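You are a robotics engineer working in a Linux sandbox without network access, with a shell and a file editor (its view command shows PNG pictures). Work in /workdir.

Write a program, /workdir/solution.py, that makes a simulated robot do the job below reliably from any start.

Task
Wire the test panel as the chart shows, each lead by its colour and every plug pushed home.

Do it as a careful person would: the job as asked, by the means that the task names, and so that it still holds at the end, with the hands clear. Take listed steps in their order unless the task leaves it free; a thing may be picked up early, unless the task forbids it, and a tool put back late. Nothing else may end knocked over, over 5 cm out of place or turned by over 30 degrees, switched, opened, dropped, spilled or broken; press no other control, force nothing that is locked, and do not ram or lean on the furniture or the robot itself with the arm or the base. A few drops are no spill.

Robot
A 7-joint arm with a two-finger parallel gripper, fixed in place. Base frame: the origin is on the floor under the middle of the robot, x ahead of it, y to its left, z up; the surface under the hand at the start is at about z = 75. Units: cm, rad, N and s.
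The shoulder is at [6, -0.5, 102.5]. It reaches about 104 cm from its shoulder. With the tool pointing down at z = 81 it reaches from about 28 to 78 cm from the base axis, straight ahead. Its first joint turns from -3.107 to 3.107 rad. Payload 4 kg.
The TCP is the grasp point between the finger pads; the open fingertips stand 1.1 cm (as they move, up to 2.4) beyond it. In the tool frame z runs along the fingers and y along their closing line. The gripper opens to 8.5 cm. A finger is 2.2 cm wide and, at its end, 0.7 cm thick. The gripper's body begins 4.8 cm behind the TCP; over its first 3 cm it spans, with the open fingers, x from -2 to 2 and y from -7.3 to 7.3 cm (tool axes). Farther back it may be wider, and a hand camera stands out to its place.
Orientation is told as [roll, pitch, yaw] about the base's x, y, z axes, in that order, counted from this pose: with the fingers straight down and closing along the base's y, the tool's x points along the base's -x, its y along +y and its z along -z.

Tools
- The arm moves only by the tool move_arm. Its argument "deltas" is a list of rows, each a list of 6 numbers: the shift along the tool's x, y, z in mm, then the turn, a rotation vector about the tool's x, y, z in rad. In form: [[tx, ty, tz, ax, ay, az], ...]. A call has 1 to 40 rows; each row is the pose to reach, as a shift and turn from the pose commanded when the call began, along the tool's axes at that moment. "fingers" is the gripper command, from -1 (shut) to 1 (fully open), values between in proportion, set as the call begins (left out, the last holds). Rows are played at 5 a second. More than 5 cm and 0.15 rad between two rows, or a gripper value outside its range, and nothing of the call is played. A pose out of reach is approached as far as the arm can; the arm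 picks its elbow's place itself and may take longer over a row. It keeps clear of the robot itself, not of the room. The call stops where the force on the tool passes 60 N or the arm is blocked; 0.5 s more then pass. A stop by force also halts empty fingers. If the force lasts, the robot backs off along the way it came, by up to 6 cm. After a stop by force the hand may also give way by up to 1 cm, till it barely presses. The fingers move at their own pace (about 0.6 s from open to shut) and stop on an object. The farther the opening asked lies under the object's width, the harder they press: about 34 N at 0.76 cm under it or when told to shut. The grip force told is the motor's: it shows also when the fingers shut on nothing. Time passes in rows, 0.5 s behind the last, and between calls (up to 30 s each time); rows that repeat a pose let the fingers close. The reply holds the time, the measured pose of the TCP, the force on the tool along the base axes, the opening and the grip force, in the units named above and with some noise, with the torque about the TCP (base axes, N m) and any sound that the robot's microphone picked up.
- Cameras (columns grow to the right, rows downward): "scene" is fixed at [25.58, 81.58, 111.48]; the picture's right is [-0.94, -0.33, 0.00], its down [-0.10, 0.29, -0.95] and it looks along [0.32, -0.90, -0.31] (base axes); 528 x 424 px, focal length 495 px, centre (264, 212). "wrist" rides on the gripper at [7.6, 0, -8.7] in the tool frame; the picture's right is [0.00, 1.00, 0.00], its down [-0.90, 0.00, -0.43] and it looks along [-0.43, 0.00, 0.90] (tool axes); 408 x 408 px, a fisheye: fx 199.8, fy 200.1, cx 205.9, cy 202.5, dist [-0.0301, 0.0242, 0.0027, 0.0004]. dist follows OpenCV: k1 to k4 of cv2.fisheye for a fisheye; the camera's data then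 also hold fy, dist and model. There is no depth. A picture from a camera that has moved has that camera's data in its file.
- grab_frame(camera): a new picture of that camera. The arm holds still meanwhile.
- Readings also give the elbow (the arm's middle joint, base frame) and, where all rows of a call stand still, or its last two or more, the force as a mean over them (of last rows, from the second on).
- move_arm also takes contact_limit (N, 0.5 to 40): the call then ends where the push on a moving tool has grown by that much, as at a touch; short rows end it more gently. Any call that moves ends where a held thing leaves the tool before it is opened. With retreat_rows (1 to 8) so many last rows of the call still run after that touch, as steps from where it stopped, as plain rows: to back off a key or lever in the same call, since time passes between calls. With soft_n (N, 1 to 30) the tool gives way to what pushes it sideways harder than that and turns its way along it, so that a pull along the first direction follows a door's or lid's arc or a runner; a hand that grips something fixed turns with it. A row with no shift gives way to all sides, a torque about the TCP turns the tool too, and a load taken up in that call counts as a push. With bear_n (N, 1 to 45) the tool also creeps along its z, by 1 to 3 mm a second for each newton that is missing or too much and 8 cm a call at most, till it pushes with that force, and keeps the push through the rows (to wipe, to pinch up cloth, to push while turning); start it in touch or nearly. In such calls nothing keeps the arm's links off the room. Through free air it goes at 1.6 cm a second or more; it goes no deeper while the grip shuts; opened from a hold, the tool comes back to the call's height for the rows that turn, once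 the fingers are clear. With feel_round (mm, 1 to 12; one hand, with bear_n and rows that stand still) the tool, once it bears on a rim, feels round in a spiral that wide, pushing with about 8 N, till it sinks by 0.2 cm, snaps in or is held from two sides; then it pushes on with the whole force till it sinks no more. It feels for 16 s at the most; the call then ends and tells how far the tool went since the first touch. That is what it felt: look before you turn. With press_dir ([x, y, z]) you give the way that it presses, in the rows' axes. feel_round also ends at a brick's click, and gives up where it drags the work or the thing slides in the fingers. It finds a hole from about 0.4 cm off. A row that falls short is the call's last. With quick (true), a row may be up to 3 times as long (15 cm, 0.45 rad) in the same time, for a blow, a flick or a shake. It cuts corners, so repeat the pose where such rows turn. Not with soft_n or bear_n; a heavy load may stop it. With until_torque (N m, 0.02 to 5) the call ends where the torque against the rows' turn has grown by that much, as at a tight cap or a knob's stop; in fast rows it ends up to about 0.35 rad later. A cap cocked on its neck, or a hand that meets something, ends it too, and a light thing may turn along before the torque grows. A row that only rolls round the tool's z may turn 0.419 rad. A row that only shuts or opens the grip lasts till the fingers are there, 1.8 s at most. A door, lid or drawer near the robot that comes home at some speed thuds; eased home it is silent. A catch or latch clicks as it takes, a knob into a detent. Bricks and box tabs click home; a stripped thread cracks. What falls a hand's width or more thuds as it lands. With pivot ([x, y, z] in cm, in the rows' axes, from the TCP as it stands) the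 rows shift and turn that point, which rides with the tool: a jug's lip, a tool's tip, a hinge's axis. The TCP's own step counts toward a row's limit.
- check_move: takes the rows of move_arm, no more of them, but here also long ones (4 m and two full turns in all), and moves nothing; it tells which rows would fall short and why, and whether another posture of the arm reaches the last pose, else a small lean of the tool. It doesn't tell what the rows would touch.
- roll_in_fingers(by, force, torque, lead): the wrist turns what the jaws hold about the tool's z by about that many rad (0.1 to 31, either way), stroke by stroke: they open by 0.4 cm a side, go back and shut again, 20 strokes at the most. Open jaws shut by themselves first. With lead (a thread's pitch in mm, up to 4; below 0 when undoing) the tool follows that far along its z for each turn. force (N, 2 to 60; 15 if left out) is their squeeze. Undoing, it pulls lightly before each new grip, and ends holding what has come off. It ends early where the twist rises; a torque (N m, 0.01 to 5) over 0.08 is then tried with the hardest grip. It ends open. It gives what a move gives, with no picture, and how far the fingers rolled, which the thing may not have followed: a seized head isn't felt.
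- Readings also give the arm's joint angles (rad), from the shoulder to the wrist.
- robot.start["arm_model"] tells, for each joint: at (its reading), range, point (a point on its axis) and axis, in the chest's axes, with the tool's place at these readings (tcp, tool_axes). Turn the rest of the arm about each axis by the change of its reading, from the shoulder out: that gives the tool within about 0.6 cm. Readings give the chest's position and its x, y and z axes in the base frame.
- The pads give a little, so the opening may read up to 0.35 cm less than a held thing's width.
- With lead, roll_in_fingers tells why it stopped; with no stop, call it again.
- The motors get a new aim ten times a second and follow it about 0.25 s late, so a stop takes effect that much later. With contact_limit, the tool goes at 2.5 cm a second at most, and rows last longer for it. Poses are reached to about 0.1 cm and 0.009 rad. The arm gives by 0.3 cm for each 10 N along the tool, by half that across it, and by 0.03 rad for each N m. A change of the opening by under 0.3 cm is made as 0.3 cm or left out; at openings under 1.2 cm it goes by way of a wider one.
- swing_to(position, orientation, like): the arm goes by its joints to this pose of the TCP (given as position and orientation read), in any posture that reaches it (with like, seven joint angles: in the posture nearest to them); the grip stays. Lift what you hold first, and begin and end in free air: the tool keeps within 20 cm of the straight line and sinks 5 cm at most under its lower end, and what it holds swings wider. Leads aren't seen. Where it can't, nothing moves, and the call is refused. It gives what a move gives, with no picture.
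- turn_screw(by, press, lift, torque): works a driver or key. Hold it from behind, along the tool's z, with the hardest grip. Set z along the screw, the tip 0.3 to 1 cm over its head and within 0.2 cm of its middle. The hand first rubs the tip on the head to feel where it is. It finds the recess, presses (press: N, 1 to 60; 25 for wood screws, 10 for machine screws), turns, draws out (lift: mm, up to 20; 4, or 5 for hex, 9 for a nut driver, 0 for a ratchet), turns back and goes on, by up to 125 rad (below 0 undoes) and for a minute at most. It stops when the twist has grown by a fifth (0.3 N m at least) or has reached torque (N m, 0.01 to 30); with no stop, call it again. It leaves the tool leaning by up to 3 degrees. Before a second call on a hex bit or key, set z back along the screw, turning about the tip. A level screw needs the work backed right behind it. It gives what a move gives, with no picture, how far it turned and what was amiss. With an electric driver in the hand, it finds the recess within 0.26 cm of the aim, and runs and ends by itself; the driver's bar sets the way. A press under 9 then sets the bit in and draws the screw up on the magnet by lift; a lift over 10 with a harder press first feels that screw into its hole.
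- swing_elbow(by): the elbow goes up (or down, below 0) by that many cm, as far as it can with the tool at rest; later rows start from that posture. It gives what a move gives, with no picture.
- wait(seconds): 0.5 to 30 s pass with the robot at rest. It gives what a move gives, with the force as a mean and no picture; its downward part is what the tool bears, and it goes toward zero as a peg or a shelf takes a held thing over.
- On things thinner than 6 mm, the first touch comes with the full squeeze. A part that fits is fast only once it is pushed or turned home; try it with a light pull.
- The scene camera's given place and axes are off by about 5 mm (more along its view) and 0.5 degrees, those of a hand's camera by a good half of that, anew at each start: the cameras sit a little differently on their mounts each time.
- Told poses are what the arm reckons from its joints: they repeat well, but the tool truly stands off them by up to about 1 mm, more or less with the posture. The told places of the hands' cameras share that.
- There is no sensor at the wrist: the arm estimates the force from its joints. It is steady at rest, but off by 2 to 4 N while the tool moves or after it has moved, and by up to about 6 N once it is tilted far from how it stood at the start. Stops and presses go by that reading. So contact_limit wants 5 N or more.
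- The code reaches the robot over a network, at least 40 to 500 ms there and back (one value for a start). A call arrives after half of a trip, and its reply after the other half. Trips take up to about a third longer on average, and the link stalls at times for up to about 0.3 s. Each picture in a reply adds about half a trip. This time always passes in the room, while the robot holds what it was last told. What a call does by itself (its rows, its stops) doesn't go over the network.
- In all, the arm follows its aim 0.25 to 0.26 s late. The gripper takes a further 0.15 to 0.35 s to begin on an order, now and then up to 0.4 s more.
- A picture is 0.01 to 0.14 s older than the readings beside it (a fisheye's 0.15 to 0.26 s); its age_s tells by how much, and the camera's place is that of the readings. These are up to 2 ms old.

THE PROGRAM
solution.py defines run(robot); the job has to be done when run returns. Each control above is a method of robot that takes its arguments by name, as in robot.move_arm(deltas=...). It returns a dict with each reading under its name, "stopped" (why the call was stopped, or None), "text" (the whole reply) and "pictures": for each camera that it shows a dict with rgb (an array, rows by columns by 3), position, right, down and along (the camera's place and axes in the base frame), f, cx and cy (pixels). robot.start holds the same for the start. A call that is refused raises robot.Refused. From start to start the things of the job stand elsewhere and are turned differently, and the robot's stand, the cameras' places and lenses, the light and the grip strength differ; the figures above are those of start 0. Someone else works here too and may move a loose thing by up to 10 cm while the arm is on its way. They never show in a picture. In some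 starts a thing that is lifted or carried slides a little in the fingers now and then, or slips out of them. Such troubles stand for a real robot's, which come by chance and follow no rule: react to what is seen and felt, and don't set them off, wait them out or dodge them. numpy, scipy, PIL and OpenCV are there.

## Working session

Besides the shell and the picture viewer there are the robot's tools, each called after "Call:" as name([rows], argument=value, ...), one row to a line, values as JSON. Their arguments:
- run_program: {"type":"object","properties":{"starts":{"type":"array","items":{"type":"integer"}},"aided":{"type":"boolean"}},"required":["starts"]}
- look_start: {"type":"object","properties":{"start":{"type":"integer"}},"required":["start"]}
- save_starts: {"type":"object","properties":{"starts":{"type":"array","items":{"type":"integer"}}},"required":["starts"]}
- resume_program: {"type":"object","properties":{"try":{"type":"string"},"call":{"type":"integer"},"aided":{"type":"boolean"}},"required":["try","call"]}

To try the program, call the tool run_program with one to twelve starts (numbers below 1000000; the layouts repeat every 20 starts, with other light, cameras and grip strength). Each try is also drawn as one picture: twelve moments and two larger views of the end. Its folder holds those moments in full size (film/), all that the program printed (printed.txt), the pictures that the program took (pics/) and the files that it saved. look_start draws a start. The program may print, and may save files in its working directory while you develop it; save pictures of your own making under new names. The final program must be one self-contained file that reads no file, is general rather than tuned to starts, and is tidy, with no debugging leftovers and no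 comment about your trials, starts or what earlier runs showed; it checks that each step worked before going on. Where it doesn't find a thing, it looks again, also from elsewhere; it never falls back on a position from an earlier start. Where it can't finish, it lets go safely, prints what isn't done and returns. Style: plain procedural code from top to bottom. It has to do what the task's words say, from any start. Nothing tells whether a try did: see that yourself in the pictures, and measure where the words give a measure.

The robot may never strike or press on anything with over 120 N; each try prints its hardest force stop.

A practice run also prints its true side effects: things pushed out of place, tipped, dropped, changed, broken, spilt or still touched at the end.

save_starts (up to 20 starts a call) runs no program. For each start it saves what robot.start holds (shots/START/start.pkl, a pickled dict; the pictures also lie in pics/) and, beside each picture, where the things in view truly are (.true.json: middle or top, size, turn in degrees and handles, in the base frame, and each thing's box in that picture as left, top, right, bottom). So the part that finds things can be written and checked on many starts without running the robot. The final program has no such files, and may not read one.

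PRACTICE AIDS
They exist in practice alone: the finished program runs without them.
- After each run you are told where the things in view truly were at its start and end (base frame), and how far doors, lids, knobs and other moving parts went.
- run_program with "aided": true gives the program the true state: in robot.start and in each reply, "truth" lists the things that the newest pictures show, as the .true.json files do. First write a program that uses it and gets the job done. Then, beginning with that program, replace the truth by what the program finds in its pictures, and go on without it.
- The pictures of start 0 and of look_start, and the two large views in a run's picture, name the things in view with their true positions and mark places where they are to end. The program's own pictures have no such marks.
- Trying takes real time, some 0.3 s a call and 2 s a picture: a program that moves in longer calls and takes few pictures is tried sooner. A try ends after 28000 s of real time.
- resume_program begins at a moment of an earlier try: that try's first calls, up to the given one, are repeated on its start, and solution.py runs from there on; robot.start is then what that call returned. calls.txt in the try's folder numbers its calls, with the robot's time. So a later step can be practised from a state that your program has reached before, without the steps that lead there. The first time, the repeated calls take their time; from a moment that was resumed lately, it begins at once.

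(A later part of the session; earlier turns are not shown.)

```bash
cd /workdir && cat solution.py | sed -n 1,420p
```

```text
"""Wires the drive test panel with its four leads.

Lengths are in cm. A pose is a point and a 3 x 3 matrix whose columns are its axes.
Panel axes: u from its front edge to its back, v to the left along it, w up. Their origin
lies on the controller's top, amid its four sockets.
Plug axes: x the way it points, y across its broad side, z across its flat side. Their
origin is the middle of the grip's front face, which ends up on the socket.
"""
from contextlib import suppress
from itertools import cycle, product

import cv2
import numpy as np
from scipy import ndimage
from scipy.optimize import least_squares
from scipy.spatial.transform import Rotation

UP = np.array([0.0, 0.0, 1.0])
TOOL_DOWN = np.diag([-1.0, 1.0, -1.0])
NOMINAL_TABLE = 75.0
CAMERA = np.array([7.6, 0.0, -8.7])  # the hand camera, in tool axes
WRIST = 31.0  # from the TCP back to the wrist
UPPER_ARM, FOREARM = 42.1, 31.4
PATIENCE = 2000.0  # seconds after which no new attempt is begun
FINGER_ROW = 226  # below this row the hand's picture shows the gripper

# The chart's four links, each with the socket first that leaves room for the loose end on
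# its left. The back row comes first, because the hand reaches it across the front row.
LINKS = [("USB", "COMPUTER"), ("POWER", "12 V POWER"), ("M1", "SHOULDER"), ("ELBOW", "M2")]

# The panel. Blocks are (u from, u to, v from, v to, w of the top).
PANEL_HEIGHT = 4.42
BLOCKS = {
    "board": (-7.4, 11.6, -25.0, 25.0, -3.65),
    "controller": (-4.7, 5.05, -6.85, 6.85, 0.0),
    "fins": (-3.3, 3.1, -1.6, 1.6, 0.7),
    "shoulder": (-5.95, 0.2, 10.5, 22.3, -0.8),
    "elbow": (-5.95, 0.2, -22.3, -10.5, -0.8),
    "shoulder motor": (-4.9, -0.5, 17.2, 21.6, 3.3),
    "elbow motor": (-4.9, -0.5, -21.6, -17.2, 3.3),
    "computer": (3.6, 9.65, 11.4, 21.4, -0.6),
    "supply": (3.75, 9.65, -21.7, -11.0, 0.15),
}
SOCKETS = {
    "M1": (-2.0, 4.5, 0.0), "M2": (-2.0, -4.5, 0.0),
    "USB": (2.0, 4.5, 0.0), "POWER": (2.0, -4.5, 0.0),
    "SHOULDER": (-2.0, 12.9, -0.8), "ELBOW": (-2.0, -12.9, -0.8),
    "COMPUTER": (7.52, 13.9, -0.6), "12 V POWER": (7.45, -13.4, 0.15),
}
HOLES = {"M1": (0.95, 1.35), "M2": (0.95, 1.35), "SHOULDER": (0.95, 1.35), "ELBOW": (0.95, 1.35),
         "USB": (0.6, 1.35), "COMPUTER": (0.6, 1.35), "POWER": (0.7,), "12 V POWER": (0.7,)}

# The plugs: the grip's length, half width, half thickness and edge radius; the metal tip's
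# length, half width and half thickness. A tapering sleeve joins the grip to the cable.
DRIVE_PLUG = {"grip": (2.6, 0.75, 0.6, 0.12), "tip": (1.2, 0.6, 0.4), "round": False}
PLUGS = {"blue": DRIVE_PLUG, "yellow": DRIVE_PLUG,
         "white": {"grip": (2.5, 0.8, 0.45, 0.12), "tip": (0.9, 0.6, 0.23), "round": False},
         "red": {"grip": (2.6, 0.55, 0.55, 0.28), "tip": (0.9, 0.28, 0.28), "round": True}}
SLEEVE = 1.1
# Ways to draw a lead to its first socket, each of which rolls the far plug differently: how far in front
# and to the left of the socket it hangs, how far left it is laid half way and at the end, and the plug's swing.
TRAILS = {
    "USB": [(30, 7.5, 5.2, 1.2, 172), (30, -3.5, -3, -2, 183), (24, 9, 8, 2, 165), (27, 4, 4, 2.5, 180), (25, -2, -3, -2, 188)],
    "POWER": [(30, 8.0, 5.0, 0.3, 174), (26, 4, 4, 2, 175), (30, -3.5, -3, -2, 183)],
    "M1": [(26, 6.5, 4.3, 1.2, 172), (20, 9.5, 9, 2, 165), (26, -3.4, -2.8, -2, 183), (21, 2, 3, 2, 175), (20, -4, -5, -2, 192)],
    "ELBOW": [(20, 15, 10, 2, 165), (20, 12, 9.5, 2, 165), (21, 3, 4, 2, 175), (20, -4, -5, -2, 192), (26, -3.4, -2.8, -2, 183)],
}
WOOD = np.array([1.0, 0.885, 0.71])  # the table's hue where the white lead looks white


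# ---------------------------------------------------------------- geometry and cameras

def turn(vector):
    return cv2.Rodrigues(np.asarray(vector, float))[0]


def turn_between(a, b):
    """Rotation vector, in base axes, that takes the axes a to the axes b."""
    return Rotation.from_matrix(b @ a.T).as_rotvec()


def unit(v):
    return v / np.linalg.norm(v)


def wrap(angle):
    return (angle + np.pi) % (2 * np.pi) - np.pi


def make_view(picture, mount=np.zeros(6)):
    """A picture with its camera, the camera's pose corrected by `mount` (shift, turn)."""
    left, _, right = np.linalg.svd(np.array([picture["right"], picture["down"], picture["along"]], float).T)
    axes = left @ right
    return {"rgb": np.asarray(picture["rgb"], np.float32), "raw": picture,
            "at": np.array(picture["position"], float) + axes @ mount[:3], "axes": axes @ turn(mount[3:]),
            "f": np.array([picture["f"], picture.get("fy", picture["f"])]),
            "centre": np.array([picture["cx"], picture["cy"]]) - 0.5, "dist": picture.get("dist"),
            "fisheye": picture.get("model") == "fisheye"}


def project(view, points):
    """Pixel places of points; what lies behind a plain lens lands far outside the picture."""
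    q = (np.asarray(points, float) - view["at"]) @ view["axes"]
    if not view["fisheye"]:
        return view["centre"] + view["f"] * q[..., :2] / np.maximum(q[..., 2:], 1e-3)
    radius = np.hypot(q[..., 0], q[..., 1]) + 1e-9
    angle = np.arctan2(radius, q[..., 2])
    k, a2 = view["dist"], np.minimum(angle, 1.5) ** 2
    bent = angle * (1 + a2 * (k[0] + a2 * (k[1] + a2 * (k[2] + a2 * k[3]))))
    return view["centre"] + view["f"] * q[..., :2] * (bent / radius)[..., None]


def sample(image, pixels):
    pixels = np.clip(pixels, -1e4, 1e4).astype(np.float32)
    return cv2.remap(image, pixels[..., 0], pixels[..., 1], cv2.INTER_LINEAR)


def plane_grid(origin, axes, u_range, v_range, per_cm):
    """Points of a plane; rows run along the first axis, columns along the second."""
    u = np.arange(round(u_range[0] * per_cm), round(u_range[1] * per_cm) + 1) / per_cm
    v = np.arange(round(v_range[0] * per_cm), round(v_range[1] * per_cm) + 1) / per_cm
    return origin + u[:, None, None] * axes[:, 0] + v[None, :, None] * axes[:, 1]


def on_panel(panel, point):
    return panel["at"] + np.asarray(point, float) @ panel["axes"].T


def in_panel(panel, point):
    return (np.asarray(point, float) - panel["at"]) @ panel["axes"]


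def ramp(x, low, high):
    return np.clip((x - low) / (high - low), 0, 1)


def to_plane(view, pixel, height):
    """The point at that height which the fisheye shows at that pixel."""
    flat = (np.asarray(pixel, float) - view["centre"]) / view["f"]
    angle = bent = np.linalg.norm(flat) + 1e-9
    for _ in range(8):
        angle = bent / np.polyval([*view["dist"][::-1], 1], angle ** 2)
    ray = view["axes"] @ [*(flat * np.sin(angle) / bent), np.cos(angle)]
    return view["at"] + ray * (height - view["at"][2]) / ray[2]


# ---------------------------------------------------------------- finding the panel

def rough_panel(view):
    """The panel's rough pose, within reach and facing the robot, from the colours of its boxes; also how well they fit."""
    grid = plane_grid(np.array([0, 0, NOMINAL_TABLE + PANEL_HEIGHT - 0.3]), np.eye(3), (-120, 120), (-120, 120), 1)
    rgb = cv2.GaussianBlur(view["rgb"], (0, 0), 1.0)
    r, g, b = np.moveaxis(rgb, 2, 0) + 4
    level = np.percentile(g, 70)
    plain = ramp(b / r, 0.72, 0.88) * ramp(g / r, 1.45, 1.25)
    kinds = np.dstack([ramp(g / r, 1.2, 1.7) * ramp(b / g, 1.35, 1.15),
                       ramp(g / level, 0.65, 0.35) * ramp(b / r, 0.55, 0.75) * (rgb.sum(2) > 6),
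                       plain * ramp(g / level, 0.3, 0.5),
                       ramp(b / r, 0.85, 0.72) * ramp(g / level, 0.3, 0.5)]).astype(np.float32)
    if view["fisheye"]:
        kinds[FINGER_ROW:] = 0
    kinds = cv2.blur(sample(kinds, project(view, grid)), (3, 3))
    patches = [(0, (5, 8), (13, 20)), (1, (5, 8), (-20, -13)), (1, (-3, 4), (-5, 5)),
               (2, (-4.5, -1), (11.5, 16)), (2, (-4.5, -1), (-16, -11.5)), (3, (-20, -14), (-20, 20))]
    best, places = (0.0, None), grid[30:-30, 30:-30]
    radius = np.hypot(places[..., 0], places[..., 1])
    for yaw in np.radians(np.arange(0, 360, 3)):
        axes = turn(yaw * UP)
        score = (radius > 45) & (radius < 88) & (places @ axes[:, 0] > 0.7 * radius)
        for kind, u_range, v_range in patches:
            steps = [np.round(axes @ [u, v, 0]).astype(int) for u in np.linspace(*u_range, 3)
                     for v in np.linspace(*v_range, 4)]
            score = score * np.mean([kinds[30 + i:-30 + i, 30 + j:-30 + j, kind]
                                     for i, j, _ in steps], 0)
        if score.max() > best[0]:
            i, j = np.unravel_index(score.argmax(), score.shape)
            best = (score.max(), {"at": places[i, j] + 0.3 * UP, "axes": axes})
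    return best[1], best[0] ** (1 / len(patches))


def socket_pattern(name, per_cm, blur):
    """How a socket looks from above: a pale plate with a dark hole, on its box."""
    fine = 5
    half_u, half_v = round(1.1 * per_cm) + 0.5, round(1.5 * per_cm) + 0.5
    u = (np.arange(round(2 * half_u * fine))[:, None] + 0.5) / fine / per_cm - half_u / per_cm
    v = (np.arange(round(2 * half_v * fine))[None, :] + 0.5) / fine / per_cm - half_v / per_cm
    hole = HOLES[name]
    inside = np.hypot(u, v) < hole[0] / 2 if len(hole) == 1 else (abs(u) < hole[0] / 2) & (abs(v) < hole[1] / 2)
    box = 0.7 if name in ("SHOULDER", "ELBOW") else 0.2
    image = np.where(inside, 0.0, np.where((abs(u) < 0.85) & (abs(v) < 1.2), 1.0, box)).astype(np.float32)
    image = cv2.resize(image, None, fx=1 / fine, fy=1 / fine, interpolation=cv2.INTER_AREA)
    return cv2.GaussianBlur(image, (0, 0), blur * per_cm, borderType=cv2.BORDER_REPLICATE)


def socket_match(view, panel, name, reach, per_cm):
    """Likeness to the socket's pattern of each place within `reach` of where it should be."""
    place = on_panel(panel, SOCKETS[name])
    pattern = socket_pattern(name, per_cm, np.linalg.norm(place - view["at"]) / view["f"][0])
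    half_u, half_v = (np.array(pattern.shape) // 2 + round(reach * per_cm)) / per_cm
    grid = plane_grid(place, panel["axes"], (-half_u, half_u), (-half_v, half_v), per_cm)
    return cv2.matchTemplate(sample(view["rgb"].mean(2), project(view, grid)), pattern, cv2.TM_CCOEFF_NORMED)


def lock_on_panel(view, panel):
    """Shifts and turns a rough pose until all sockets fit the picture; also how well they do."""
    best = (-1.0, None)
    for yaw in np.radians(np.arange(-14, 14.1, 1.0)):
        trial = {"at": panel["at"], "axes": turn(yaw * UP) @ panel["axes"]}
        score = np.mean([cv2.dilate(socket_match(view, trial, name, 16, 6), np.ones((3, 3))) for name in SOCKETS], 0)
        if score.max() > best[0]:
            shift = np.array(np.unravel_index(score.argmax(), score.shape)) / 6 - 16
            best = (score.max(), {"at": on_panel(trial, [*shift, 0]), "axes": trial["axes"]})
    return best[1], best[0]


def sight_sockets(view, panel, reach):
    """Pixel places of the sockets that the picture shows plainly."""
    seen = {}
    for name, spot in SOCKETS.items():
        place = on_panel(panel, spot)
        ray = unit(place - view["at"])
        if ray @ view["axes"][:, 2] < np.cos(0.9) or ray[2] > -0.45:
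            continue
        score = socket_match(view, panel, name, reach, 20)
        i, j = np.unravel_index(score.argmax(), score.shape)
        if score[i, j] < 0.75 or min(i, j) == 0 or max(i, j) == len(score) - 1:
            continue
        shift = [k + 0.5 * (a - c) / (a - 2 * b + c - 1e-9) - len(score) // 2
                 for k, (a, b, c) in ((i, score[i - 1:i + 2, j]), (j, score[i, j - 1:j + 2]))]
        seen[name] = project(view, place + panel["axes"][:, :2] @ shift / 20)
    return seen


def adjust(pictures, panel):
    """Fits the panel's pose and the hand camera's mount to the sockets in several pictures.

    Returns both, the number of sightings used and their median error in pixels.
    """
    def pose_of(x):
        return {"at": panel["at"] + x[:3], "axes": turn(x[3] * UP) @ panel["axes"]}

    def errors(x):
        views = [make_view(picture, x[4:]) for picture in pictures]
        misses = [project(view, on_panel(pose_of(x), [SOCKETS[name] for name in seen])) - list(seen.values())
                  for view, seen in zip(views, sightings) if seen]
        return np.concatenate([*(m.ravel() for m in misses), 0.3 * x[4:7], 20 * x[7:], 0.1 * x[:4]])

    x = np.zeros(10)
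    for reach in (1.3, 0.6, 0.4):
        sightings = [sight_sockets(make_view(picture, x[4:]), pose_of(x), reach) for picture in pictures]
        fit = least_squares(errors, x, loss="soft_l1", f_scale=0.4, x_scale=[1, 1, 1, 0.05] + [1] * 3 + [0.05] * 3)
        x = fit.x
    count = sum(map(len, sightings))
    return pose_of(x), x[4:], count, np.median(abs(fit.fun[:max(2 * count, 1)]))


# ---------------------------------------------------------------- finding the leads

def colour_gains(views, panel):
    """Gains that undo the hand camera's colour cast, from the bare table in front of the panel."""
    grid = plane_grid(on_panel(panel, [0, 0, -PANEL_HEIGHT]), panel["axes"], (-30, -9), (-30, 30), 1)
    wood = np.concatenate([sample(view["rgb"], project(view, grid)).reshape(-1, 3) for view in views])
    wood = wood[(wood[:, 0] < 245) & (wood[:, 0] > 90) & (wood[:, 2] < 0.85 * wood[:, 0])]
    return WOOD / np.median(wood / wood[:, :1], 0)


def colour_map(view, colour, gains):
    """For each pixel, the share of it (0 to 1) that has that lead's colour, or that is "wood"."""
    if colour in view:
        return view[colour]
    rgb = cv2.GaussianBlur(view["rgb"], (0, 0), 0.6)
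    r, g, b = np.moveaxis(rgb * gains.astype(np.float32), 2, 0) + 3
    r0, g0, b0 = np.moveaxis(cv2.medianBlur(rgb.astype(np.uint8), 41) * gains.astype(np.float32), 2, 0) + 3
    top = np.maximum(np.maximum(r, g), b) + 10
    if colour == "blue":
        share = ramp((b - r) / top, -0.1, 0.45) * ramp((b - g) / top, 0.0, 0.1)
        share *= ramp(cv2.dilate((b - np.maximum(r, g)) / top, np.ones((5, 5))), 0.17, 0.25)
    elif colour == "red":
        share = ramp(np.minimum(r - 2 * g + b, r - g) / top, 0.06, 0.45)
    elif colour == "yellow":
        ground = np.where(r0 > 240, np.clip((np.minimum(r0, g0) - b0) / r0, 0.0, 0.17), 0.17)
        share = ramp((np.minimum(r, g) - b) / top - ground, 0.04, np.where(r0 > 240, 0.22, 0.33))
        share *= ramp(g / r, 0.62, 0.72)
    elif colour == "white":
        ground = np.where(r0 > 240, np.clip(b0 / r0, 0.72, 0.95), 0.72)
        share = ramp(b / r - ground, 0.03, 0.16) * ramp(b / r, 1.45, 1.3)
        share *= np.maximum(ramp(b / b0, 0.95, 1.25), ramp(rgb[..., 2], 235, 250)) * ramp(g, 60, 100)
    else:
        share = ramp(b / r, 0.45, 0.55) * np.maximum(ramp(b / r, 0.92, 0.84), r > 240) * ramp(g / r, 0.65, 0.75)
    view[colour] = share.astype(np.float32)
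    return view[colour]


def spot_plugs(view, colour, gains, panel):
    """Plugs of that colour on the table in front of the panel, the likeliest first: (score, pose)."""
    per_cm, (length, half_width, half_thick, _) = 4, PLUGS[colour]["grip"]
    origin = on_panel(panel, [0, 0, 2 * half_thick - PANEL_HEIGHT])
    middle = in_panel(panel, view["at"])[1]
    grid = plane_grid(origin, panel["axes"], (-41, BLOCKS["board"][0]), (middle - 34, middle + 34), per_cm)
    pixels = project(view, grid)
    share = sample(colour_map(view, colour, gains), pixels) * (pixels[..., 1] < FINGER_ROW).astype(np.float32)
    u, v = np.mgrid[-20:21, -20:21] / per_cm

    def mean_in(along, across, low, high, inner, outer):
        patch = ((along > low) & (along < high) & (abs(across) >= inner) & (abs(across) < outer)).astype(np.float32)
        return cv2.filter2D(share, -1, patch / patch.sum(), borderType=cv2.BORDER_CONSTANT)

    angles, scores = np.radians(np.arange(0, 360, 15)), []
    for angle in angles:
        frame = u * np.cos(angle) + v * np.sin(angle), v * np.cos(angle) - u * np.sin(angle)
        grip = np.minimum(mean_in(*frame, -length / 2, 0, 0, half_width), mean_in(*frame, 0, length / 2, 0, half_width))
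        flanks = mean_in(*frame, -1.5, 1.5, half_width + 0.5, half_width + 1.1)
        cable = mean_in(*frame, -4.6, -2.6, 0, 0.8)
        beside = mean_in(*frame, -4.6, -2.6, 1.1, 1.7)
        ahead = mean_in(*frame, 2.8, 4.4, 0, 0.8)
        scores.append((grip - 1.5 * flanks) * (0.5 + 0.5 * np.clip((cable - beside - ahead) / 0.13, -0.8, 1)))
    best, which = np.max(scores, 0), np.argmax(scores, 0)
    best *= ramp(cv2.blur(sample(colour_map(view, "wood", gains), pixels), (29, 29)), -0.3, 0.6)
    found = []
    for i, j in np.argwhere((best == cv2.dilate(best, np.ones((13, 13)))) & (best > 0.2)):
        axes = panel["axes"] @ turn(angles[which[i, j]] * UP)
        found.append((float(best[i, j]), (grid[i, j] - half_thick * UP + axes[:, 0] * length / 2, axes)))
    return sorted(found, key=lambda item: -item[0])


def plug_model(colour):
    """A plug as convex parts, from its cable to its tip: (corner points, flat faces with their normals)."""
    def block(low, high, wide, thick, edge):
        centre, half = np.array([(low + high) / 2, 0, 0]), np.array([(high - low) / 2, wide, thick])
        signs = np.array([(a, b, c) for a in (-1, 1) for b in (-1, 1) for c in (-1, 1)])
        ball = [*np.eye(3), *(1 - np.eye(3)) / np.sqrt(2)]
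        points = centre + np.concatenate([signs * (half - edge + edge * b) for b in ball])
        faces = [(centre + signs[signs[:, k] == side] * (half - 0.3 * edge), side * np.eye(3)[k])
                 for k in range(3) for side in (-1, 1)]
        return points, faces

    def tube(x0, r0, x1, r1):
        ring = np.array([(0, np.cos(a), np.sin(a)) for a in np.arange(12) * np.pi / 6])
        return np.concatenate([ring * r0 + [x0, 0, 0], ring * r1 + [x1, 0, 0]]), []

    (length, wide, thick, edge), tip = PLUGS[colour]["grip"], PLUGS[colour]["tip"]
    back = -length - SLEEVE
    return [tube(back - 2.0, 0.18, back, 0.18), tube(back, 0.24, -length, 0.4), block(-length, 0, wide, thick, edge),
            tube(0, tip[1], tip[0], tip[1]) if PLUGS[colour]["round"] else block(0, *tip, 0.05)]


def outside(view, points, pixels):
    """How far, in pixels, each pixel lies outside the outline of a convex part (below 0 inside)."""
    hull = cv2.convexHull(project(view, points).astype(np.float32))[:, 0].astype(float)
    edges = np.roll(hull, -1, 0) - hull
    size = np.hypot(*edges.T)
    normals = edges[:, ::-1] * [1, -1] / np.maximum(size, 1e-9)[:, None]
    return (normals @ pixels.T - (normals * hull).sum(1)[:, None] - 99.0 * (size < 1e-3)[:, None]).max(0)


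def place_points(pose, points):
    return pose[0] + np.asarray(points, float) @ pose[1].T


def soft_step(gap, blur):
    return 1 / (1 + np.exp(np.clip(1.7 * gap / blur, -30, 30)))


def nudged(pose, change):
    """The plug's pose shifted along its own axes and turned about its middle."""
    axes = pose[1] @ turn(change[3:])
    return place_points(pose, change[:3] + [-1.3, 0, 0]) + 1.3 * axes[:, 0], axes


def pixels_near(view, parts, pose, margin, stride=1):
    box = project(view, place_points(pose, np.concatenate([points for points, _ in parts[1:]])))
    low = np.clip(box.min(0) - margin, 0, view["rgb"].shape[1::-1]).astype(int)
    high = np.clip(box.max(0) + margin + 1, 0, view["rgb"].shape[1::-1]).astype(int)
    pixels = np.mgrid[low[0]:high[0]:stride, low[1]:high[1]:stride].reshape(2, -1).T
    gaps = np.array([outside(view, place_points(pose, points), pixels) for points, _ in parts])
    near = gaps[1:].min(0) < margin
    return pixels[near], gaps[:, near]


def descend(errors, x, rounds):
    """Damped Gauss-Newton steps on a vector of errors."""
    now, damping = errors(x), 0.02
    for _ in range(rounds):
        slopes = np.array([(errors(x + 0.01 * step) - now) / 0.01 for step in np.eye(len(x))])
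        normal = slopes @ slopes.T
        for _ in range(4):
            step = -np.linalg.solve(normal + damping * np.diag(np.diag(normal) + 1e-9), slopes @ now)
            trial = errors(x + step)
            if trial @ trial < now @ now:
                break
            damping = 6 * damping + 0.05
        else:
            break
        gain, x, now, damping = 1 - (trial @ trial) / (now @ now), x + step, trial, damping / 5
        if gain < 2e-3:
            break
    return x, now @ now


def fit_outline(views, colour, gains, pose, slack, blurs=(4.0, 2.0)):
    """Moves a plug's model onto its colour in the pictures; `slack` is how far it may give along and
    about its axes. Returns the pose and how well the worst picture matches (1 at best)."""
    parts, slack, match = plug_model(colour), np.asarray(slack, float), 0.0

    def drawn(view, trial, pixels, blur):
        return soft_step(np.min([outside(view, place_points(trial, p), pixels) for p, _ in parts[:3]], 0), blur)

    def errors(x):
        return np.concatenate([drawn(view, nudged(pose, x * slack), pixels, blur) - seen
                               for view, pixels, seen in patches] + [0.5 * x])

    for blur in blurs:
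        patches = []
        for view in views:
            pixels, gaps = pixels_near(view, parts, pose, 3.5 * blur, 2)
            if colour == "white" and blur < 3:
                pixels = pixels[gaps[3] > 1.5]
            if len(pixels) < 30:
                return pose, 0.0
            share = cv2.GaussianBlur(colour_map(view, colour, gains), (0, 0), np.sqrt(blur ** 2 - 1))
```

```bash
cd /workdir && sed -n 420,770p solution.py
```

```text
            share = cv2.GaussianBlur(colour_map(view, colour, gains), (0, 0), np.sqrt(blur ** 2 - 1))
            patches.append((view, pixels, share[pixels[:, 1], pixels[:, 0]]))
        pose = nudged(pose, slack * descend(errors, np.zeros(6), 8)[0])
        pairs = [(drawn(view, pose, pixels, blur), seen) for view, pixels, seen in patches]
        match = min(1 - ((a - b) ** 2).sum() / max((a ** 2).sum(), 1) for a, b in pairs)
    return pose, float(match)


def face_layers(view, parts, pose, pixels):
    """Each pixel's share in each flat face or round part of the plug."""
    eye = (view["at"] - pose[0]) @ pose[1]
    layers, free = [], np.ones(len(pixels))
    for points, faces in sorted(parts, key=lambda part: max(part[0][:, 0].min() - eye[0], eye[0] - part[0][:, 0].max())):
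        cover = free * soft_step(outside(view, place_points(pose, points), pixels), 0.9)
        free = free - cover
        gaps = [outside(view, place_points(pose, corners), pixels) for corners, normal in faces
                if (eye - corners[0]) @ normal > 0.2] or [np.zeros(len(pixels))]
        shares = np.exp((np.min(gaps, 0) - gaps) * 0.8)
        layers += list(cover * shares / shares.sum(0))
    return np.array(layers), free


def fit_faces(views, colour, pose, slack):
    """Refines a plug's pose by painting its faces, each in the colour that suits best, over the ground
    around it. Returns the pose and the remaining error."""
    parts, slack, cost = plug_model(colour), np.asarray(slack, float), 0.0

    def errors(x):
        trial, misses = nudged(pose, x * slack), [4.0 * x]
        for view, pixels, seen, ground, weight in patches:
            layers, free = face_layers(view, parts, trial, pixels)
            wanted, weighted = seen - free[:, None] * ground, layers * weight
            paint = np.linalg.solve(weighted @ layers.T + 1e-3 * np.eye(len(layers)), weighted @ wanted)
            miss = np.sqrt(weight)[:, None] * (wanted - layers.T @ paint) / 8
            misses.append((miss / (1 + (miss ** 2).sum(1, keepdims=True) / 9) ** 0.25).ravel())
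        return np.concatenate(misses)

    for _ in range(2):
        patches = []
        for view in views:
            pixels, gaps = pixels_near(view, parts, pose, 6)
            rim = np.zeros(view["rgb"].shape[:2], np.float32)
            rim[pixels[:, 1], pixels[:, 0]] = np.exp(-gaps.min(0).clip(0) / 1.5) * (gaps.min(0) > 2.2)
            ground = cv2.GaussianBlur(view["rgb"] * rim[..., None], (0, 0), 2.5)
            ground /= cv2.GaussianBlur(rim, (0, 0), 2.5)[..., None] + 1e-9
            keep = gaps[1:].min(0) < 3.5
            if keep.sum() < 60:
                return pose, np.inf
            at = pixels[keep, 1], pixels[keep, 0]
            weight = np.where(gaps[3, keep] < np.minimum(gaps[2, keep], 2.5), 0.25, 1.0)
            patches.append((view, pixels[keep], view["rgb"][at], ground[at], weight))
        x, cost = descend(errors, np.zeros(6), 6)
        pose, cost = nudged(pose, x * slack), cost / sum(patch[4].sum() for patch in patches)
    return pose, float(cost)


# ---------------------------------------------------------------- planning a grip

def gripper_points(width):
    """Points on the outside of the hand at that opening, in tool axes."""
    half, tip = width / 2, 2.4 - 0.018 * width ** 2
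    rings = [(tip - back, 1.1, y) for back, outer in ((0, 0.7), (0.6, 1.0), (1.2, 1.35), (2.5, 1.35), (4.0, 1.35))
             for y in (half, half + outer / 2, half + outer)]
    links = np.array([(tip - 4.4, 1.4, half + 3.1), (-4.5, 2.0, 5.0 + half / 2), (-6.5, 2.0, 6.7 + half / 7), (-8, 2.0, 6.0)])
    rings += [*links, *(links[1:] + links[:-1]) / 2, *(links * [1, 1, 0.6])]
    points = [(x, side * y, z) for z, wide, y in rings for x in (-wide, -wide / 2, 0, wide) for side in (-1, 1)]
    points += [(radius * np.cos(a), radius * np.sin(a), z) for a in np.arange(12) * np.pi / 6
               for z, radius in ((-8, 3.8), (-12, 4.0), (-16, 4.7), (-23, 4.7), (-31, 5.0))]
    for xs, ys, zs in (((-5.5,), (-2, 2), (-12, -8)), ((6.5, 10), (-1.5, 1.5), (-11.7, -8.3)),
                       ((8.2,), (-4.6, 0, 4.6), (-16.5, -14))):
        points += [(x, y, z) for x in xs for y in ys for z in zs]
    return np.array(points)


def room_round(job, points, arches=False):
    """The least distance of points from the table, and from the things on the panel and behind it."""
    local = in_panel(job["panel"], points)
    height = local[:, 2] + PANEL_HEIGHT
    boxes = list(BLOCKS.values())
    for u, v, w in map(SOCKETS.get, job["seated"]):
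        boxes += [(u - 0.6, u + 0.6, v - 0.8, v + 0.8, w + 2.6), (u - 0.4, u + 0.4, v - 0.4, v + 0.4, w + 4.2)]
    boxes += [(-6, 11, -17, 17, 12)] if arches and job["seated"] else []
    u0, u1, v0, v1, top = np.array(boxes).T[..., None]
    u, v, w = local.T
    return height.min(), min(np.max([u0 - u, u - u1, v0 - v, v - v1, w - top], 0).min(),
                             (0.8 * (13 - u) + 0.58 * height).min())


def stretch(job, tool):
    """The distance from the shoulder to the wrist at that pose of the tool."""
    return np.linalg.norm(tool[0] - WRIST * tool[1][:, 2] - job["shoulder"])


def strained(job, tool, margin=0.0):
    """Whether a pose of the tool needs a straight elbow or a fully bent wrist, or comes within `margin` of it."""
    reach = stretch(job, tool)
    if reach > 72.3 - margin:
        return True
    along = (tool[0] - WRIST * tool[1][:, 2] - job["shoulder"]) / reach
    droop = np.arccos(np.clip((reach ** 2 + FOREARM ** 2 - UPPER_ARM ** 2) / (2 * reach * FOREARM), -1, 1))
    forearm = np.cos(droop) * along + np.sin(droop) * unit(along * along[2] - UP)
    return forearm @ tool[1][:, 2] < np.cos(2.0 - 0.05 * margin)


def eased(job, pose):
    """The pose with the tool turned upright as far as the arm needs to hold it at ease."""
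    tilt = turn_between(pose[1], tool_axes(heading_of(pose[1])))
    poses = [(pose[0], turn(share * tilt) @ pose[1]) for share in np.linspace(0, 1, 9)]
    return next((pose for pose in poses if not strained(job, pose, 2.0)), poses[-1])


def clutter_map(job, views, colour, centre):
    """Heights of the other loose leads above the table round `centre`, five cells to the cm."""
    heights = np.zeros((121, 121), np.float32)
    loose = [other for other, link in job["leads"].items() if other != colour and not set(link) <= job["seated"]]
    for view, other in product(views, loose):
        for level, top, size in ((0.2, 0.4, 1), (0.8, 1.25, 4)):
            grid = plane_grid(np.array([*centre[:2], job["table"] + level]), np.eye(3), (-12, 12), (-12, 12), 5)
            pixels = project(view, grid)
            covered = (sample(colour_map(view, other, job["gains"]), pixels) > 0.45) & (pixels[..., 1] < FINGER_ROW)
            covered &= in_panel(job["panel"], grid)[..., 0] < BLOCKS["board"][0]
            heights = np.maximum(heights, top * ndimage.binary_opening(covered, np.ones((size, size))))
    return centre, ndimage.grey_dilation(heights, 2)


def tool_for(hold, point, axes):
    """The tool's pose that puts a held plug at this pose; `hold` is the plug's pose in tool axes."""
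    tool = axes @ hold[1].T
    return point - tool @ hold[0], tool


def hold_for(slant, depth, back=0.3):
    """A plug's pose between the fingers. They come from its top and behind, `slant` off its top's normal,
    reach `depth` below its axis and end `back` behind the grip's front face."""
    c, s = np.cos(slant), np.sin(slant)
    axes = np.array([[c, 0, s], [0, -1, 0], [s, 0, -c]])
    return np.array([-1.1, 0, 2.35]) + axes @ [back + 2.2 * c, 0, depth], axes


def plan_grip(job, colour, pose, clutter, slants, edgewise=False):
    """The best ways to take a plug at one of these slants, by its narrow sides or, `edgewise`, by any two.

    The fingers may come a little askew, as they straighten the plug when they shut.
    """
    _, wide, thick, _ = PLUGS[colour]["grip"]
    centre, heights = clutter
    ways, plans = [], []
    for quarter, roll, yaw, slant, sink, play in product(
            range(0, 4, 1 if edgewise or PLUGS[colour]["round"] else 2), (0, -0.12, 0.12, -0.25, 0.25),
            (0, -0.2, 0.2, -0.4, 0.4), slants, (0.6, 0.25, -0.08, -0.4), (0.65, 0.4)):
        plug = nudged(nudged(pose, np.array([0, 0, 0, quarter * np.pi / 2 + roll, 0, 0])), np.array([0, 0, 0, 0, 0, yaw]))
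        cost = 10 * abs(roll) + 5 * abs(yaw) + 0.07 * (slants[0] - slant) + 1.5 * (0.65 - play)
        cost += np.interp(sink, [-0.4, -0.08, 0.6], [2.0, 0.4, 0]) + (1 - plug[1][2, 2])
        if plug[1][2, 2] > 0.45:
            ways.append((cost, plug, quarter % 2, slant, sink, play + 1.5 * abs(yaw), 0.3 + 0.5 * abs(yaw)))
    for cost, plug, odd, slant, sink, play, back in sorted(ways, key=lambda way: way[0]):
        if len(plans) >= 10 and cost > plans[9]["cost"]:
            break
        across, down = (thick, wide) if odd else (wide, thick)
        play = max(play, np.hypot(wide, thick) - across + 0.3)
        hold = hold_for(np.radians(slant), down + sink, back)
        tool, away = tool_for(hold, *plug), plug[1][:, 2]
        points = place_points(tool, gripper_points(2 * (across + play)))
        if strained(job, tool) or points[:, 2].min() < job["table"] + 0.03:
            continue
        points = np.concatenate([points + lift * away for lift in (0, 1.5, 3)])
        floor, room = room_round(job, points)
        if room < 0.35:
            continue
        points = np.concatenate([points, place_points(tool, gripper_points(2 * across + 0.3))])
        cells = np.clip(np.round((points[:, :2] - centre[:2]) * 5).astype(int) + 60, 0, 120)
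        cost += 12 * max(0, (heights[cells[:, 0], cells[:, 1]] - points[:, 2] + job["table"]).max())
        cost += 2 * max(0, 1 - room) + 2 * max(0, 0.5 - floor) * (sink > 0) + 0.4 * max(0, stretch(job, tool) - 70)
        plans.append({"cost": cost, "tool": tool, "away": away, "opening": 2 * (across + play), "width": 2 * across,
                      "hold": (hold[0], hold[1] @ turn([odd * edgewise * np.pi / 2, 0, 0])), "plug": plug[0]})
        plans.sort(key=lambda plan: plan["cost"])
    return plans[:10]


def plan_rest(job, colour, hold, anchor):
    """The tool's pose that lays the held plug flat on a free spot, and the way that the plug then points.

    `anchor` is the socket that holds the lead's other plug, if any.
    """
    if anchor:
        spots = [(SOCKETS[anchor][0] + u, SOCKETS[anchor][1] + v, heading)
                 for u, v, heading in ((-20, 1, 3.0), (-19, 2.5, 2.85), (-21.5, 2, 2.95), (-18.5, 1, 3.0))]
    else:
        spots = [(u, v * side, side * np.pi / 2) for u in (-16, -20, -24, -28) for v in (6, 14, 22) for side in (1, -1)]
    options = []
    for u, v, heading in spots:
        point = on_panel(job["panel"], [u, v, 0.8 - PANEL_HEIGHT])
        level = job["panel"]["axes"] @ turn(heading * UP)
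        crowd = clutter_map(job, job["overview"], colour, point - 1.5 * level[:, 0])[1][42:79, 42:79].mean()
        for face, roll, pitch in product((0, np.pi), (0, -0.55, 0.55), (0.1, 0.45, 0.8)):
            at, axes = tool_for(hold, point, level @ turn([0, pitch, 0]) @ turn([face + roll, 0, 0]))
            points = place_points((at, axes), gripper_points(3.0))
            lift = max(0.9 * pitch, job["table"] + 0.3 - points[:, 2].min())
            tool = (at + lift * UP, axes)
            fits = room_round(job, points + lift * UP)[1] > 0.6 and stretch(job, tool) > 38
            if axes[2, 2] < -0.4 and fits and not strained(job, tool, 1.0):
                cost = 30 * crowd + lift + abs(roll) + pitch + 0.3 * np.linalg.norm(turn_between(job["tool"][1], axes))
                options.append((cost + 0.4 * job["rng"].random(), tool, level[:, 0]))
    return min(options, key=lambda option: option[0])[1:] if options else (None, None)


def view_pose(job, target, offset, heading):
    """A safe pose of the tool that shows `target` from `offset` beside it, turned near `heading`."""
    best = (np.inf, None)
    for height, swing, lean in product((14, 17, 20, 24), np.arange(-4, 4) * np.pi / 4, (0, -0.3, 0.3)):
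        camera = target + offset * height / 14 + height * UP
        ahead = (target - camera) @ [np.cos(heading + swing), np.sin(heading + swing), 0]
        axes = tool_axes(heading + swing, np.arctan2(ahead, height) + 0.17 + lean)
        tool = (camera - axes @ CAMERA, axes)
        cost = 0.4 * height + abs(swing) + 2 * abs(lean) + 3 * (1 + axes[2, 2])
        if cost < best[0] and stretch(job, tool) > 29 and not strained(job, tool, 4) and abs(winding(job, *tool, 0.0)) < 2.3:
            if min(room_round(job, place_points(tool, gripper_points(3.0)), True)) > 3:
                best = (cost, tool)
    return best[1]


# ---------------------------------------------------------------- moving the arm

def shoulder_place(start):
    return np.array(start["arm_model"]["point"][1]) @ np.array(start["chest axes"], float) + start["chest position"]


def tool_axes(heading, lean=0.0):
    """Fingers down with the camera on the side `heading`, then leaned so that they point that way."""
    return turn((heading + np.pi) * UP) @ turn([0, lean, 0]) @ TOOL_DOWN


def heading_of(axes):
    return np.arctan2(axes[1, 1], axes[0, 1]) + np.pi / 2


def panel_pose(job, point, swing=0.0, lean=0.0):
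    """A pose of the tool given in panel axes."""
    axes = job["panel"]["axes"]
    return on_panel(job["panel"], point), tool_axes(np.arctan2(axes[1, 0], axes[0, 0]) + swing, lean)


def winding(job, point, axes, near):
    """How far the hand is turned from the middle of the wrist's range, counted nearest to `near`."""
    wrist = point - WRIST * axes[:, 2] - job["shoulder"]
    return near + wrap(heading_of(axes) - np.arctan2(wrist[1], wrist[0]) - near)


def note(job, reply):
    """Keeps a reply, the tool's pose in it and the sounds that plugs made."""
    job["reply"] = reply
    job["tool"] = np.array(reply["position"], float), Rotation.from_euler("xyz", reply["orientation"]).as_matrix() @ TOOL_DOWN
    job["winding"] = winding(job, *job["tool"], reply["joint angles"][6] + 0.7 * reply["joint angles"][4])
    job["heard"] |= {word for word in ("snap", "pop") if word in str(reply.get("heard"))}
    return reply


def path_through(job, stops, side=1, step=4.5, swivel=0.14):
    """Poses from the tool's through `stops`, turning the way that the wrist allows.

    Near the end of the wrist's range `side` (1 or -1) tells which end to use.
    """
    poses, wound = [job["tool"]], job["winding"]
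    for point, axes in stops:
        start, goal = poses[-1], winding(job, point, axes, wound)
        if abs(goal - wound) > 0.7:
            goal = winding(job, point, axes, 0.85 * side)
        yaw = goal - wound + wrap(heading_of(axes) - heading_of(start[1]) - goal + wound)
        tilt, wound = turn_between(start[1], turn(-yaw * UP) @ axes), goal
        count = int(max(np.linalg.norm(point - start[0]) / step, np.linalg.norm(yaw * UP + tilt) / swivel)) + 1
        poses += [(start[0] + s * (point - start[0]), turn(s * yaw * UP) @ turn(s * tilt) @ start[1])
                  for s in np.arange(1, count + 1) / count]
    return poses[1:]


def rows_for(start, poses):
    """Rows of move_arm; their turns run on smoothly past half a turn."""
    rows, last = [], np.zeros(3)
    for point, axes in poses:
        vector = turn_between(start[1], axes) @ start[1]
        other = vector * (1 - 2 * np.pi / max(np.linalg.norm(vector), 1e-9))
        last = other if np.linalg.norm(last) > 2 and other @ last > 0 else vector
        rows.append([float(x) for x in (*(10 * (point - start[0]) @ start[1]), *last)])
    return rows


def arrived(job, pose, distance=0.6, angle=0.05):
    point, axes = job["tool"]
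    return np.linalg.norm(point - pose[0]) < distance and np.linalg.norm(turn_between(axes, pose[1])) < angle


def travel(job, stops, side=1, rest=0, step=4.5, **options):
    """Moves through the poses `stops` and stays `rest` rows at the last. Tells whether it got there."""
    poses = path_through(job, stops, side, step) + stops[-1:] * rest
    while True:
        count = 1
        while count < min(40, len(poses)) and np.linalg.norm(turn_between(job["tool"][1], poses[count][1])) < 2.8:
            count += 1
        reply = note(job, job["robot"].move_arm(deltas=rows_for(job["tool"], poses[:count]), **options))
        if reply["stopped"] or count == len(poses) or not arrived(job, poses[count - 1], 2.0, 0.13):
            return arrived(job, stops[-1])
        poses = poses[count - 1:]


def in_reach(job, stops):
    reply = job["robot"].check_move(deltas=rows_for(job["tool"], path_through(job, stops, 1, 9, 0.3)[:40]))
    return "would fall short" not in reply


def raised(job, pose, height):
    return eased(job, (np.array([*pose[0][:2], max(pose[0][2], job["table"] + height)]), pose[1]))


def hop_to(job, goal, height):
    """Stops on the way to a pose, at least that high above the table. The hand swings round upright."""
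    def upright(point, axes):
        spots = [point, np.array([*(point - WRIST * axes[:, 2])[:2], point[2]])]
        nearer = min(spots, key=lambda spot: np.linalg.norm(spot - job["shoulder"]))
        return [(nearer, tool_axes(heading_of(axes)))] if axes[2, 2] > -0.85 else []

    start, end = raised(job, job["tool"], height), raised(job, goal, height)
    return [start, *upright(*start), *upright(*end), end, goal]


def swing_clear(job):
    """Swings the raised, empty hand before the panel, into a posture with all joints mid-range."""
    point, axes = panel_pose(job, [-25, 0, 24])
    bearing = np.arctan2(*(point - job["shoulder"])[1::-1])
    orientation = Rotation.from_matrix(axes @ TOOL_DOWN).as_euler("xyz").tolist()
    posture = [bearing + 0.3, 0.3, 0.35, 1.7, 0, 1.2, winding(job, point, axes, 0.0)]
    if job["tool"][0][2] > NOMINAL_TABLE + 20:
        with suppress(job["robot"].Refused):
            note(job, job["robot"].swing_to(position=point.tolist(), orientation=orientation, like=posture))


def unwind(job):
    """Where the wrist or the shoulder has rolled over, lifts the hand and takes a plain posture again."""
    joints, bearing = job["reply"]["joint angles"], np.arctan2(*(job["tool"][0] - job["shoulder"])[1::-1])
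    if abs(joints[4]) > 1.3 or abs(joints[0] - bearing) > 1.9:
        travel(job, [raised(job, job["tool"], 28)])
        swing_clear(job)


def opening(width):
    """The gripper command for an opening in cm."""
    return float(np.clip(width / 4.25 - 1, -1, 1))


def set_fingers(job, width, rows=5):
    return note(job, job["robot"].move_arm(deltas=[[0] * 6] * rows, fingers=opening(width)))["width"]
```

```bash
cd /workdir && sed -n 770,1010p solution.py
```

```text
def shut_gently(job, width):
    """Shuts the fingers on a thing of about that width, in steps, and rises off what gets under them."""
    load = job["reply"]["contact_force"][2]
    for gap in np.arange(job["reply"]["width"] - 0.4, max(width + 0.1, 1.3), -0.4):
        set_fingers(job, gap, 2)
        if job["reply"]["contact_force"][2] > load + 6:
            travel(job, [(job["tool"][0] + 0.15 * UP, job["tool"][1])])
    job["width"] = set_fingers(job, 0)


def look(job):
    return make_view(job["robot"].grab_frame(camera="wrist")["pictures"]["wrist"], job["mount"])


# ---------------------------------------------------------------- looking

def measure_panel(job, first_view):
    """Spots the panel in a picture, then fits its pose and the hand camera's mount to pictures from all round.

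    Returns the picture that shows the chart, or None.
    """
    job["panel"], score = rough_panel(first_view)
    if score < 0.5:
        return None
    swing_clear(job)
    above = panel_pose(job, [-6, 0, 21], np.pi, -0.3)
    side = np.sign(winding(job, *above, 0.0))
    travel(job, [above], side, rest=2)
    views = [look(job)]
    job["panel"], match = lock_on_panel(views[0], job["panel"])
    if match < 0.6:
        return None
    for point, swing, lean in [([0, 0, 9], np.pi, -0.6), ([0, -8 * side, 11], side * np.pi / 2, 0), ([-8, 0, 10], 0, 0),
                               ([-3, 0, 7], 0, 0.55), ([0, 8 * side, 11], -side * np.pi / 2, 0)]:
        goal = panel_pose(job, point, swing, lean)
        travel(job, [goal], side, rest=2)
        if not arrived(job, goal, 6.0, 0.4):
            travel(job, [(job["tool"][0] + 12 * UP, job["tool"][1])])
            return None
        views.append(look(job))
    job["panel"], job["mount"], count, error = adjust([view["raw"] for view in views], job["panel"])
    job["table"] = job["panel"]["at"][2] - PANEL_HEIGHT
    job["gains"] = colour_gains(views, job["panel"])
    return views[4] if count >= 16 and error < 0.5 else None


def find_panel(job):
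    """Looks for the panel with the scene camera, then with the hand's as it goes round. Returns the chart's picture, or None."""
    view = measure_panel(job, make_view(job["robot"].start["pictures"]["scene"])) or measure_panel(job, look(job))
    bearings = [-1.4, -0.7, 0.0, 0.7]
    while bearings and not view:
        bearing = min(bearings, key=lambda bearing: abs(bearing - np.arctan2(*job["tool"][0][1::-1])))
        bearings.remove(bearing)
        arc = np.linspace(np.arctan2(*job["tool"][0][1::-1]), bearing, 4)[1:]
        travel(job, [(turn(a * UP) @ [48, 0, NOMINAL_TABLE + 30], tool_axes(a, 0.6)) for a in arc], rest=2)
        view = measure_panel(job, look(job))
    return view


def read_chart(job, view):
    """The sockets for each colour. White and red fit one link each; the chart's bars tell the other two."""
    foot = on_panel(job["panel"], [13, 0, -PANEL_HEIGHT])
    sheet = job["panel"]["axes"] @ turn([0, -0.94, 0])
    left, right = (project(view, plane_grid(foot, sheet, (3, 16), span, 3)) for span in ((2, 18), (-18, -2)))
    bars = colour_map(view, "blue", job["gains"]) - colour_map(view, "yellow", job["gains"])
    balance = sample(bars, left).sum() - sample(bars, right).sum()
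    return dict(zip(("white", "red", "blue", "yellow") if balance > 0 else ("white", "red", "yellow", "blue"), LINKS))


def survey(job, colour, anchor, attempt):
    """Looks down on the table, from other places at each attempt. Lists the lead's loose plugs: (pose, picture)."""
    u, v = [(-25, 0), (-22, 7), (-27, -7)][attempt % 3]
    found, job["overview"] = [], []
    for side in [SOCKETS[anchor][1] + 6] if anchor else [18, -18]:
        travel(job, hop_to(job, panel_pose(job, [u, v + side, 16]), 18), rest=2, fingers=opening(3.0))
        view = look(job)
        job["overview"].append(view)
        for score, pose in spot_plugs(view, colour, job["gains"], job["panel"]):
            if anchor and (pose[0] - on_panel(job["panel"], SOCKETS[anchor])) @ pose[1][:, 0] < 0:
                pose = nudged(pose, np.array([0, 0, 0, 0, 0, np.pi]))
            if not anchor or np.linalg.norm(pose[0] - on_panel(job["panel"], SOCKETS[anchor])) < 27:
                found.append((score - 0.004 * np.linalg.norm(pose[0] - view["at"]), pose, view))
    plugs = []
    for score, pose, view in sorted(found, key=lambda item: -item[0]):
        if score > 0.22 and all(np.linalg.norm(pose[0] - other[0]) > 5 for other, _ in plugs):
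            plugs.append((pose, view))
    return plugs[:2 + attempt // 2]


def locate(job, colour, pose, first_view):
    """Looks closely from two sides at a spotted plug. Returns its pose and the pictures, or None."""
    middle, across = place_points(pose, [-1.3, 0, 0]), pose[1][:, 1]
    heading = np.arctan2(pose[1][1, 0], pose[1][0, 0])
    goals = [view_pose(job, middle, offset, heading) for offset in (9 * across, -9 * across)]
    views = []
    for goal in sorted(filter(None, goals), key=lambda goal: np.linalg.norm(goal[0] - job["tool"][0])):
        travel(job, hop_to(job, goal, 16 if job["seated"] else 8), rest=2)
        views.append(look(job))
    views += [first_view] * (len(views) < 2)
    ray = (first_view["at"] - middle) / (first_view["at"] - middle)[2]
    slack = [1, 1, 1, 0.01, 0.5, 0.5]
    guesses = [nudged((pose[0] + ray * height, pose[1]), np.array([0, 0, 0, 0, pitch, 0]))
               for height, pitch in ((0, 0), (0.7, 0.3), (1.4, 0.6), (2.2, 0.9))]
    pose, _ = max((fit_outline(views, colour, job["gains"], guess, slack, (4.0,)) for guess in guesses), key=lambda fit: fit[1])
    fits = []
    for roll in (0, 0.8) if PLUGS[colour]["round"] else (0, 0.8, 1.57, -0.8):
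        rolled, match = fit_outline(views, colour, job["gains"], (pose[0], pose[1] @ turn([roll, 0, 0])), slack, (3.0, 2.0))
        fits.append((*fit_faces(views, colour, rolled, [0.5, 0.5, 0.5, 0.7, 0.3, 0.3]), match))
    pose, cost, _ = min(fits, key=lambda fit: fit[1])
    if max(fit[2] for fit in fits) < 0.72 or not np.isfinite(cost):
        return None
    thick = PLUGS[colour]["grip"][2]
    if abs(pose[1][2, 0]) < 0.09 and place_points(pose, [-1.3, 0, 0])[2] - job["table"] < thick + 0.15:
        if abs(pose[1][2, 1]) < 0.25 or PLUGS[colour]["round"]:
            pose = (np.array([*pose[0][:2], job["table"] + thick]), turn(np.arctan2(pose[1][1, 0], pose[1][0, 0]) * UP))
    return pose, views


def plugs_in_place(job):
    """The sockets in which pictures from two sides show a plug of the right colour."""
    shares = dict.fromkeys(SOCKETS, 0.0)
    for v in (9, -9):
        travel(job, hop_to(job, panel_pose(job, [-17, v, 12], 0, 0.5), 18), rest=2, fingers=opening(3.0))
        view = look(job)
        for colour, link in job["leads"].items():
            for socket in link:
                face = on_panel(job["panel"], SOCKETS[socket]) + plane_grid(
                    0, job["panel"]["axes"][:, [2, 1]], (0.8, 2.4), (-0.4, 0.4), 5)
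                shares[socket] = max(shares[socket], sample(colour_map(view, colour, job["gains"]), project(view, face)).mean())
    return {socket for socket, share in shares.items() if share > 0.5}


# ---------------------------------------------------------------- taking and laying down

def still_there(job, colour, pose):
    """Whether a last look from close by shows the plug where it was."""
    view = look(job)
    seen, match = fit_outline([view], colour, job["gains"], pose, [1, 1, 1, 0.01, 0.05, 0.1], (3.0, 2.0))
    aside = np.cross(place_points(seen, [-1.3, 0, 0]) - place_points(pose, [-1.3, 0, 0]), unit(pose[0] - view["at"]))
    return match > 0.6 and np.linalg.norm(aside) < 0.4


def square_grip(job, colour):
    """Whether the opening is that of a plug held by its narrow sides. A round-tipped one may be held any way."""
    _, wide, thick, _ = PLUGS[colour]["grip"]
    widest = np.hypot(wide, thick) if PLUGS[colour]["round"] else wide
    return 2 * wide - 0.2 < job["width"] < 2 * widest + 0.15


def take(job, colour, pose, plans, anyhow=False):
    """Grips a plug by the first of the plans that is in reach. Returns its pose in tool axes, or None."""
    for plan in plans:
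        (point, axes), away = plan["tool"], plan["away"]
        way = hop_to(job, (point + 3 * away, axes), 14 if job["seated"] else 10)
        if in_reach(job, way + [(point, axes)]):
            break
    else:
        return None
    if not travel(job, way, rest=3, fingers=opening(plan["opening"])) or not still_there(job, colour, pose):
        return None
    travel(job, [(point + away, axes)], step=1.0)
    travel(job, [(point, axes)], rest=2, step=0.25, contact_limit=8)
    shut_gently(job, plan["width"])
    hold = ((plan["plug"] - job["tool"][0]) @ job["tool"][1] * [1, 0, 1], plan["hold"][1])
    good = 0.7 < job["width"] < 2.3 if anyhow else square_grip(job, colour) and (job["tool"][0] - point) @ away < 0.45
    if not good:
        set_fingers(job, plan["opening"])
        travel(job, [eased(job, (point + 5 * away, axes))])
        return None
    travel(job, [eased(job, (point + 2 * away + 3 * UP, axes))], step=1.5)
    return hold


def holding(job):
    return abs(job["reply"]["width"] - job["width"]) < 0.2


def let_go(job):
    """Opens the fingers a little and draws them back: over the panel along the tool, over the table upward."""
    set_fingers(job, job["width"] + 1.2)
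    point, axes = job["tool"]
    back = -axes[:, 2] if in_panel(job["panel"], point)[0] > BLOCKS["board"][0] else 0.5 * UP
    travel(job, [eased(job, (point + 7 * back, axes)), eased(job, (point + 12 * back + 4 * UP, axes))], step=2.5)


def lay_down(job, colour, hold, anchor):
    """Lays the held plug on a free spot, with its lead drawn out straight behind it."""
    point, axes = job["tool"]
    tool, forward = plan_rest(job, colour, hold, anchor) if job["reply"]["width"] > 0.15 else (None, None)
    lift = [(point + 4 * UP, axes)]
    ahead = job["panel"]["axes"][:, 0] * min(0, -14 - in_panel(job["panel"], point)[0])
    if not tool:
        travel(job, lift)
    elif anchor:
        travel(job, lift + [(point + 4 * UP + ahead / 2, axes), (tool[0] + 5 * UP, tool[1])], step=3)
    else:
        travel(job, lift + [(point + 6 * UP + 1.5 * ahead, axes)], step=3)
        travel(job, hop_to(job, (tool[0] - 22 * forward + 25 * UP, tool[1]), 28), rest=6, step=3)
    if tool:
        travel(job, [(tool[0] + 2.5 * UP, tool[1])], step=2)
        travel(job, [tool], step=0.5, contact_limit=8)
        job["laid"] = job["tool"][0]
    let_go(job)


def fetch(job, colour, socket, anchor, attempt):
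    """Takes a loose plug so that it can go into the socket. Returns its pose in tool axes, or None.

    A free lead whose plugs both lie badly is laid down anew instead, by each end in turn.
    """
    slants = (50, 46, 42, 38) if SOCKETS[socket][0] > 0 else (50, 46, 42, 38, 34)
    options, awkward = [], []
    for rank, (pose, view) in enumerate(survey(job, colour, anchor, attempt)):
        plans = [] if anchor else plan_grip(job, colour, pose, clutter_map(job, [view], colour, pose[0]), slants)
        cost = plans[0]["cost"] if plans else 20
        if job["laid"] is not None and np.linalg.norm(pose[0] - job["laid"]) < 7:
            cost -= 20
        options.append((0.1 * rank + cost + 30 * (np.linalg.norm(pose[0] - job["tried"]) < 3.5), pose, view))
    for _, pose, view in sorted(options, key=lambda option: option[0]):
        found = locate(job, colour, pose, view)
        if found:
            pose, clutter = found[0], clutter_map(job, found[1], colour, found[0][0])
            plans = plan_grip(job, colour, pose, clutter, slants)
            handy = pose[1][:2, 0] @ job["panel"]["axes"][:2, 0] < -0.5 * np.linalg.norm(pose[1][:2, 0]) if anchor else attempt % 3 < 2
            if handy and plans and plans[0]["cost"] < 6 + min(attempt, 2):
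                job["tried"] = pose[0]
                return take(job, colour, pose, plans)
            if anchor:
                job["misses"] += 2
                return None
            awkward.append((pose, clutter))
    for pose, clutter in awkward[1::-1] if job["laid"] is not None else awkward:
        hold = take(job, colour, pose, plan_grip(job, colour, pose, clutter, (25, 12, 0), True), True)
        if hold:
            lay_down(job, colour, hold, None)
            job["misses"] = -1
            break
    return None
```

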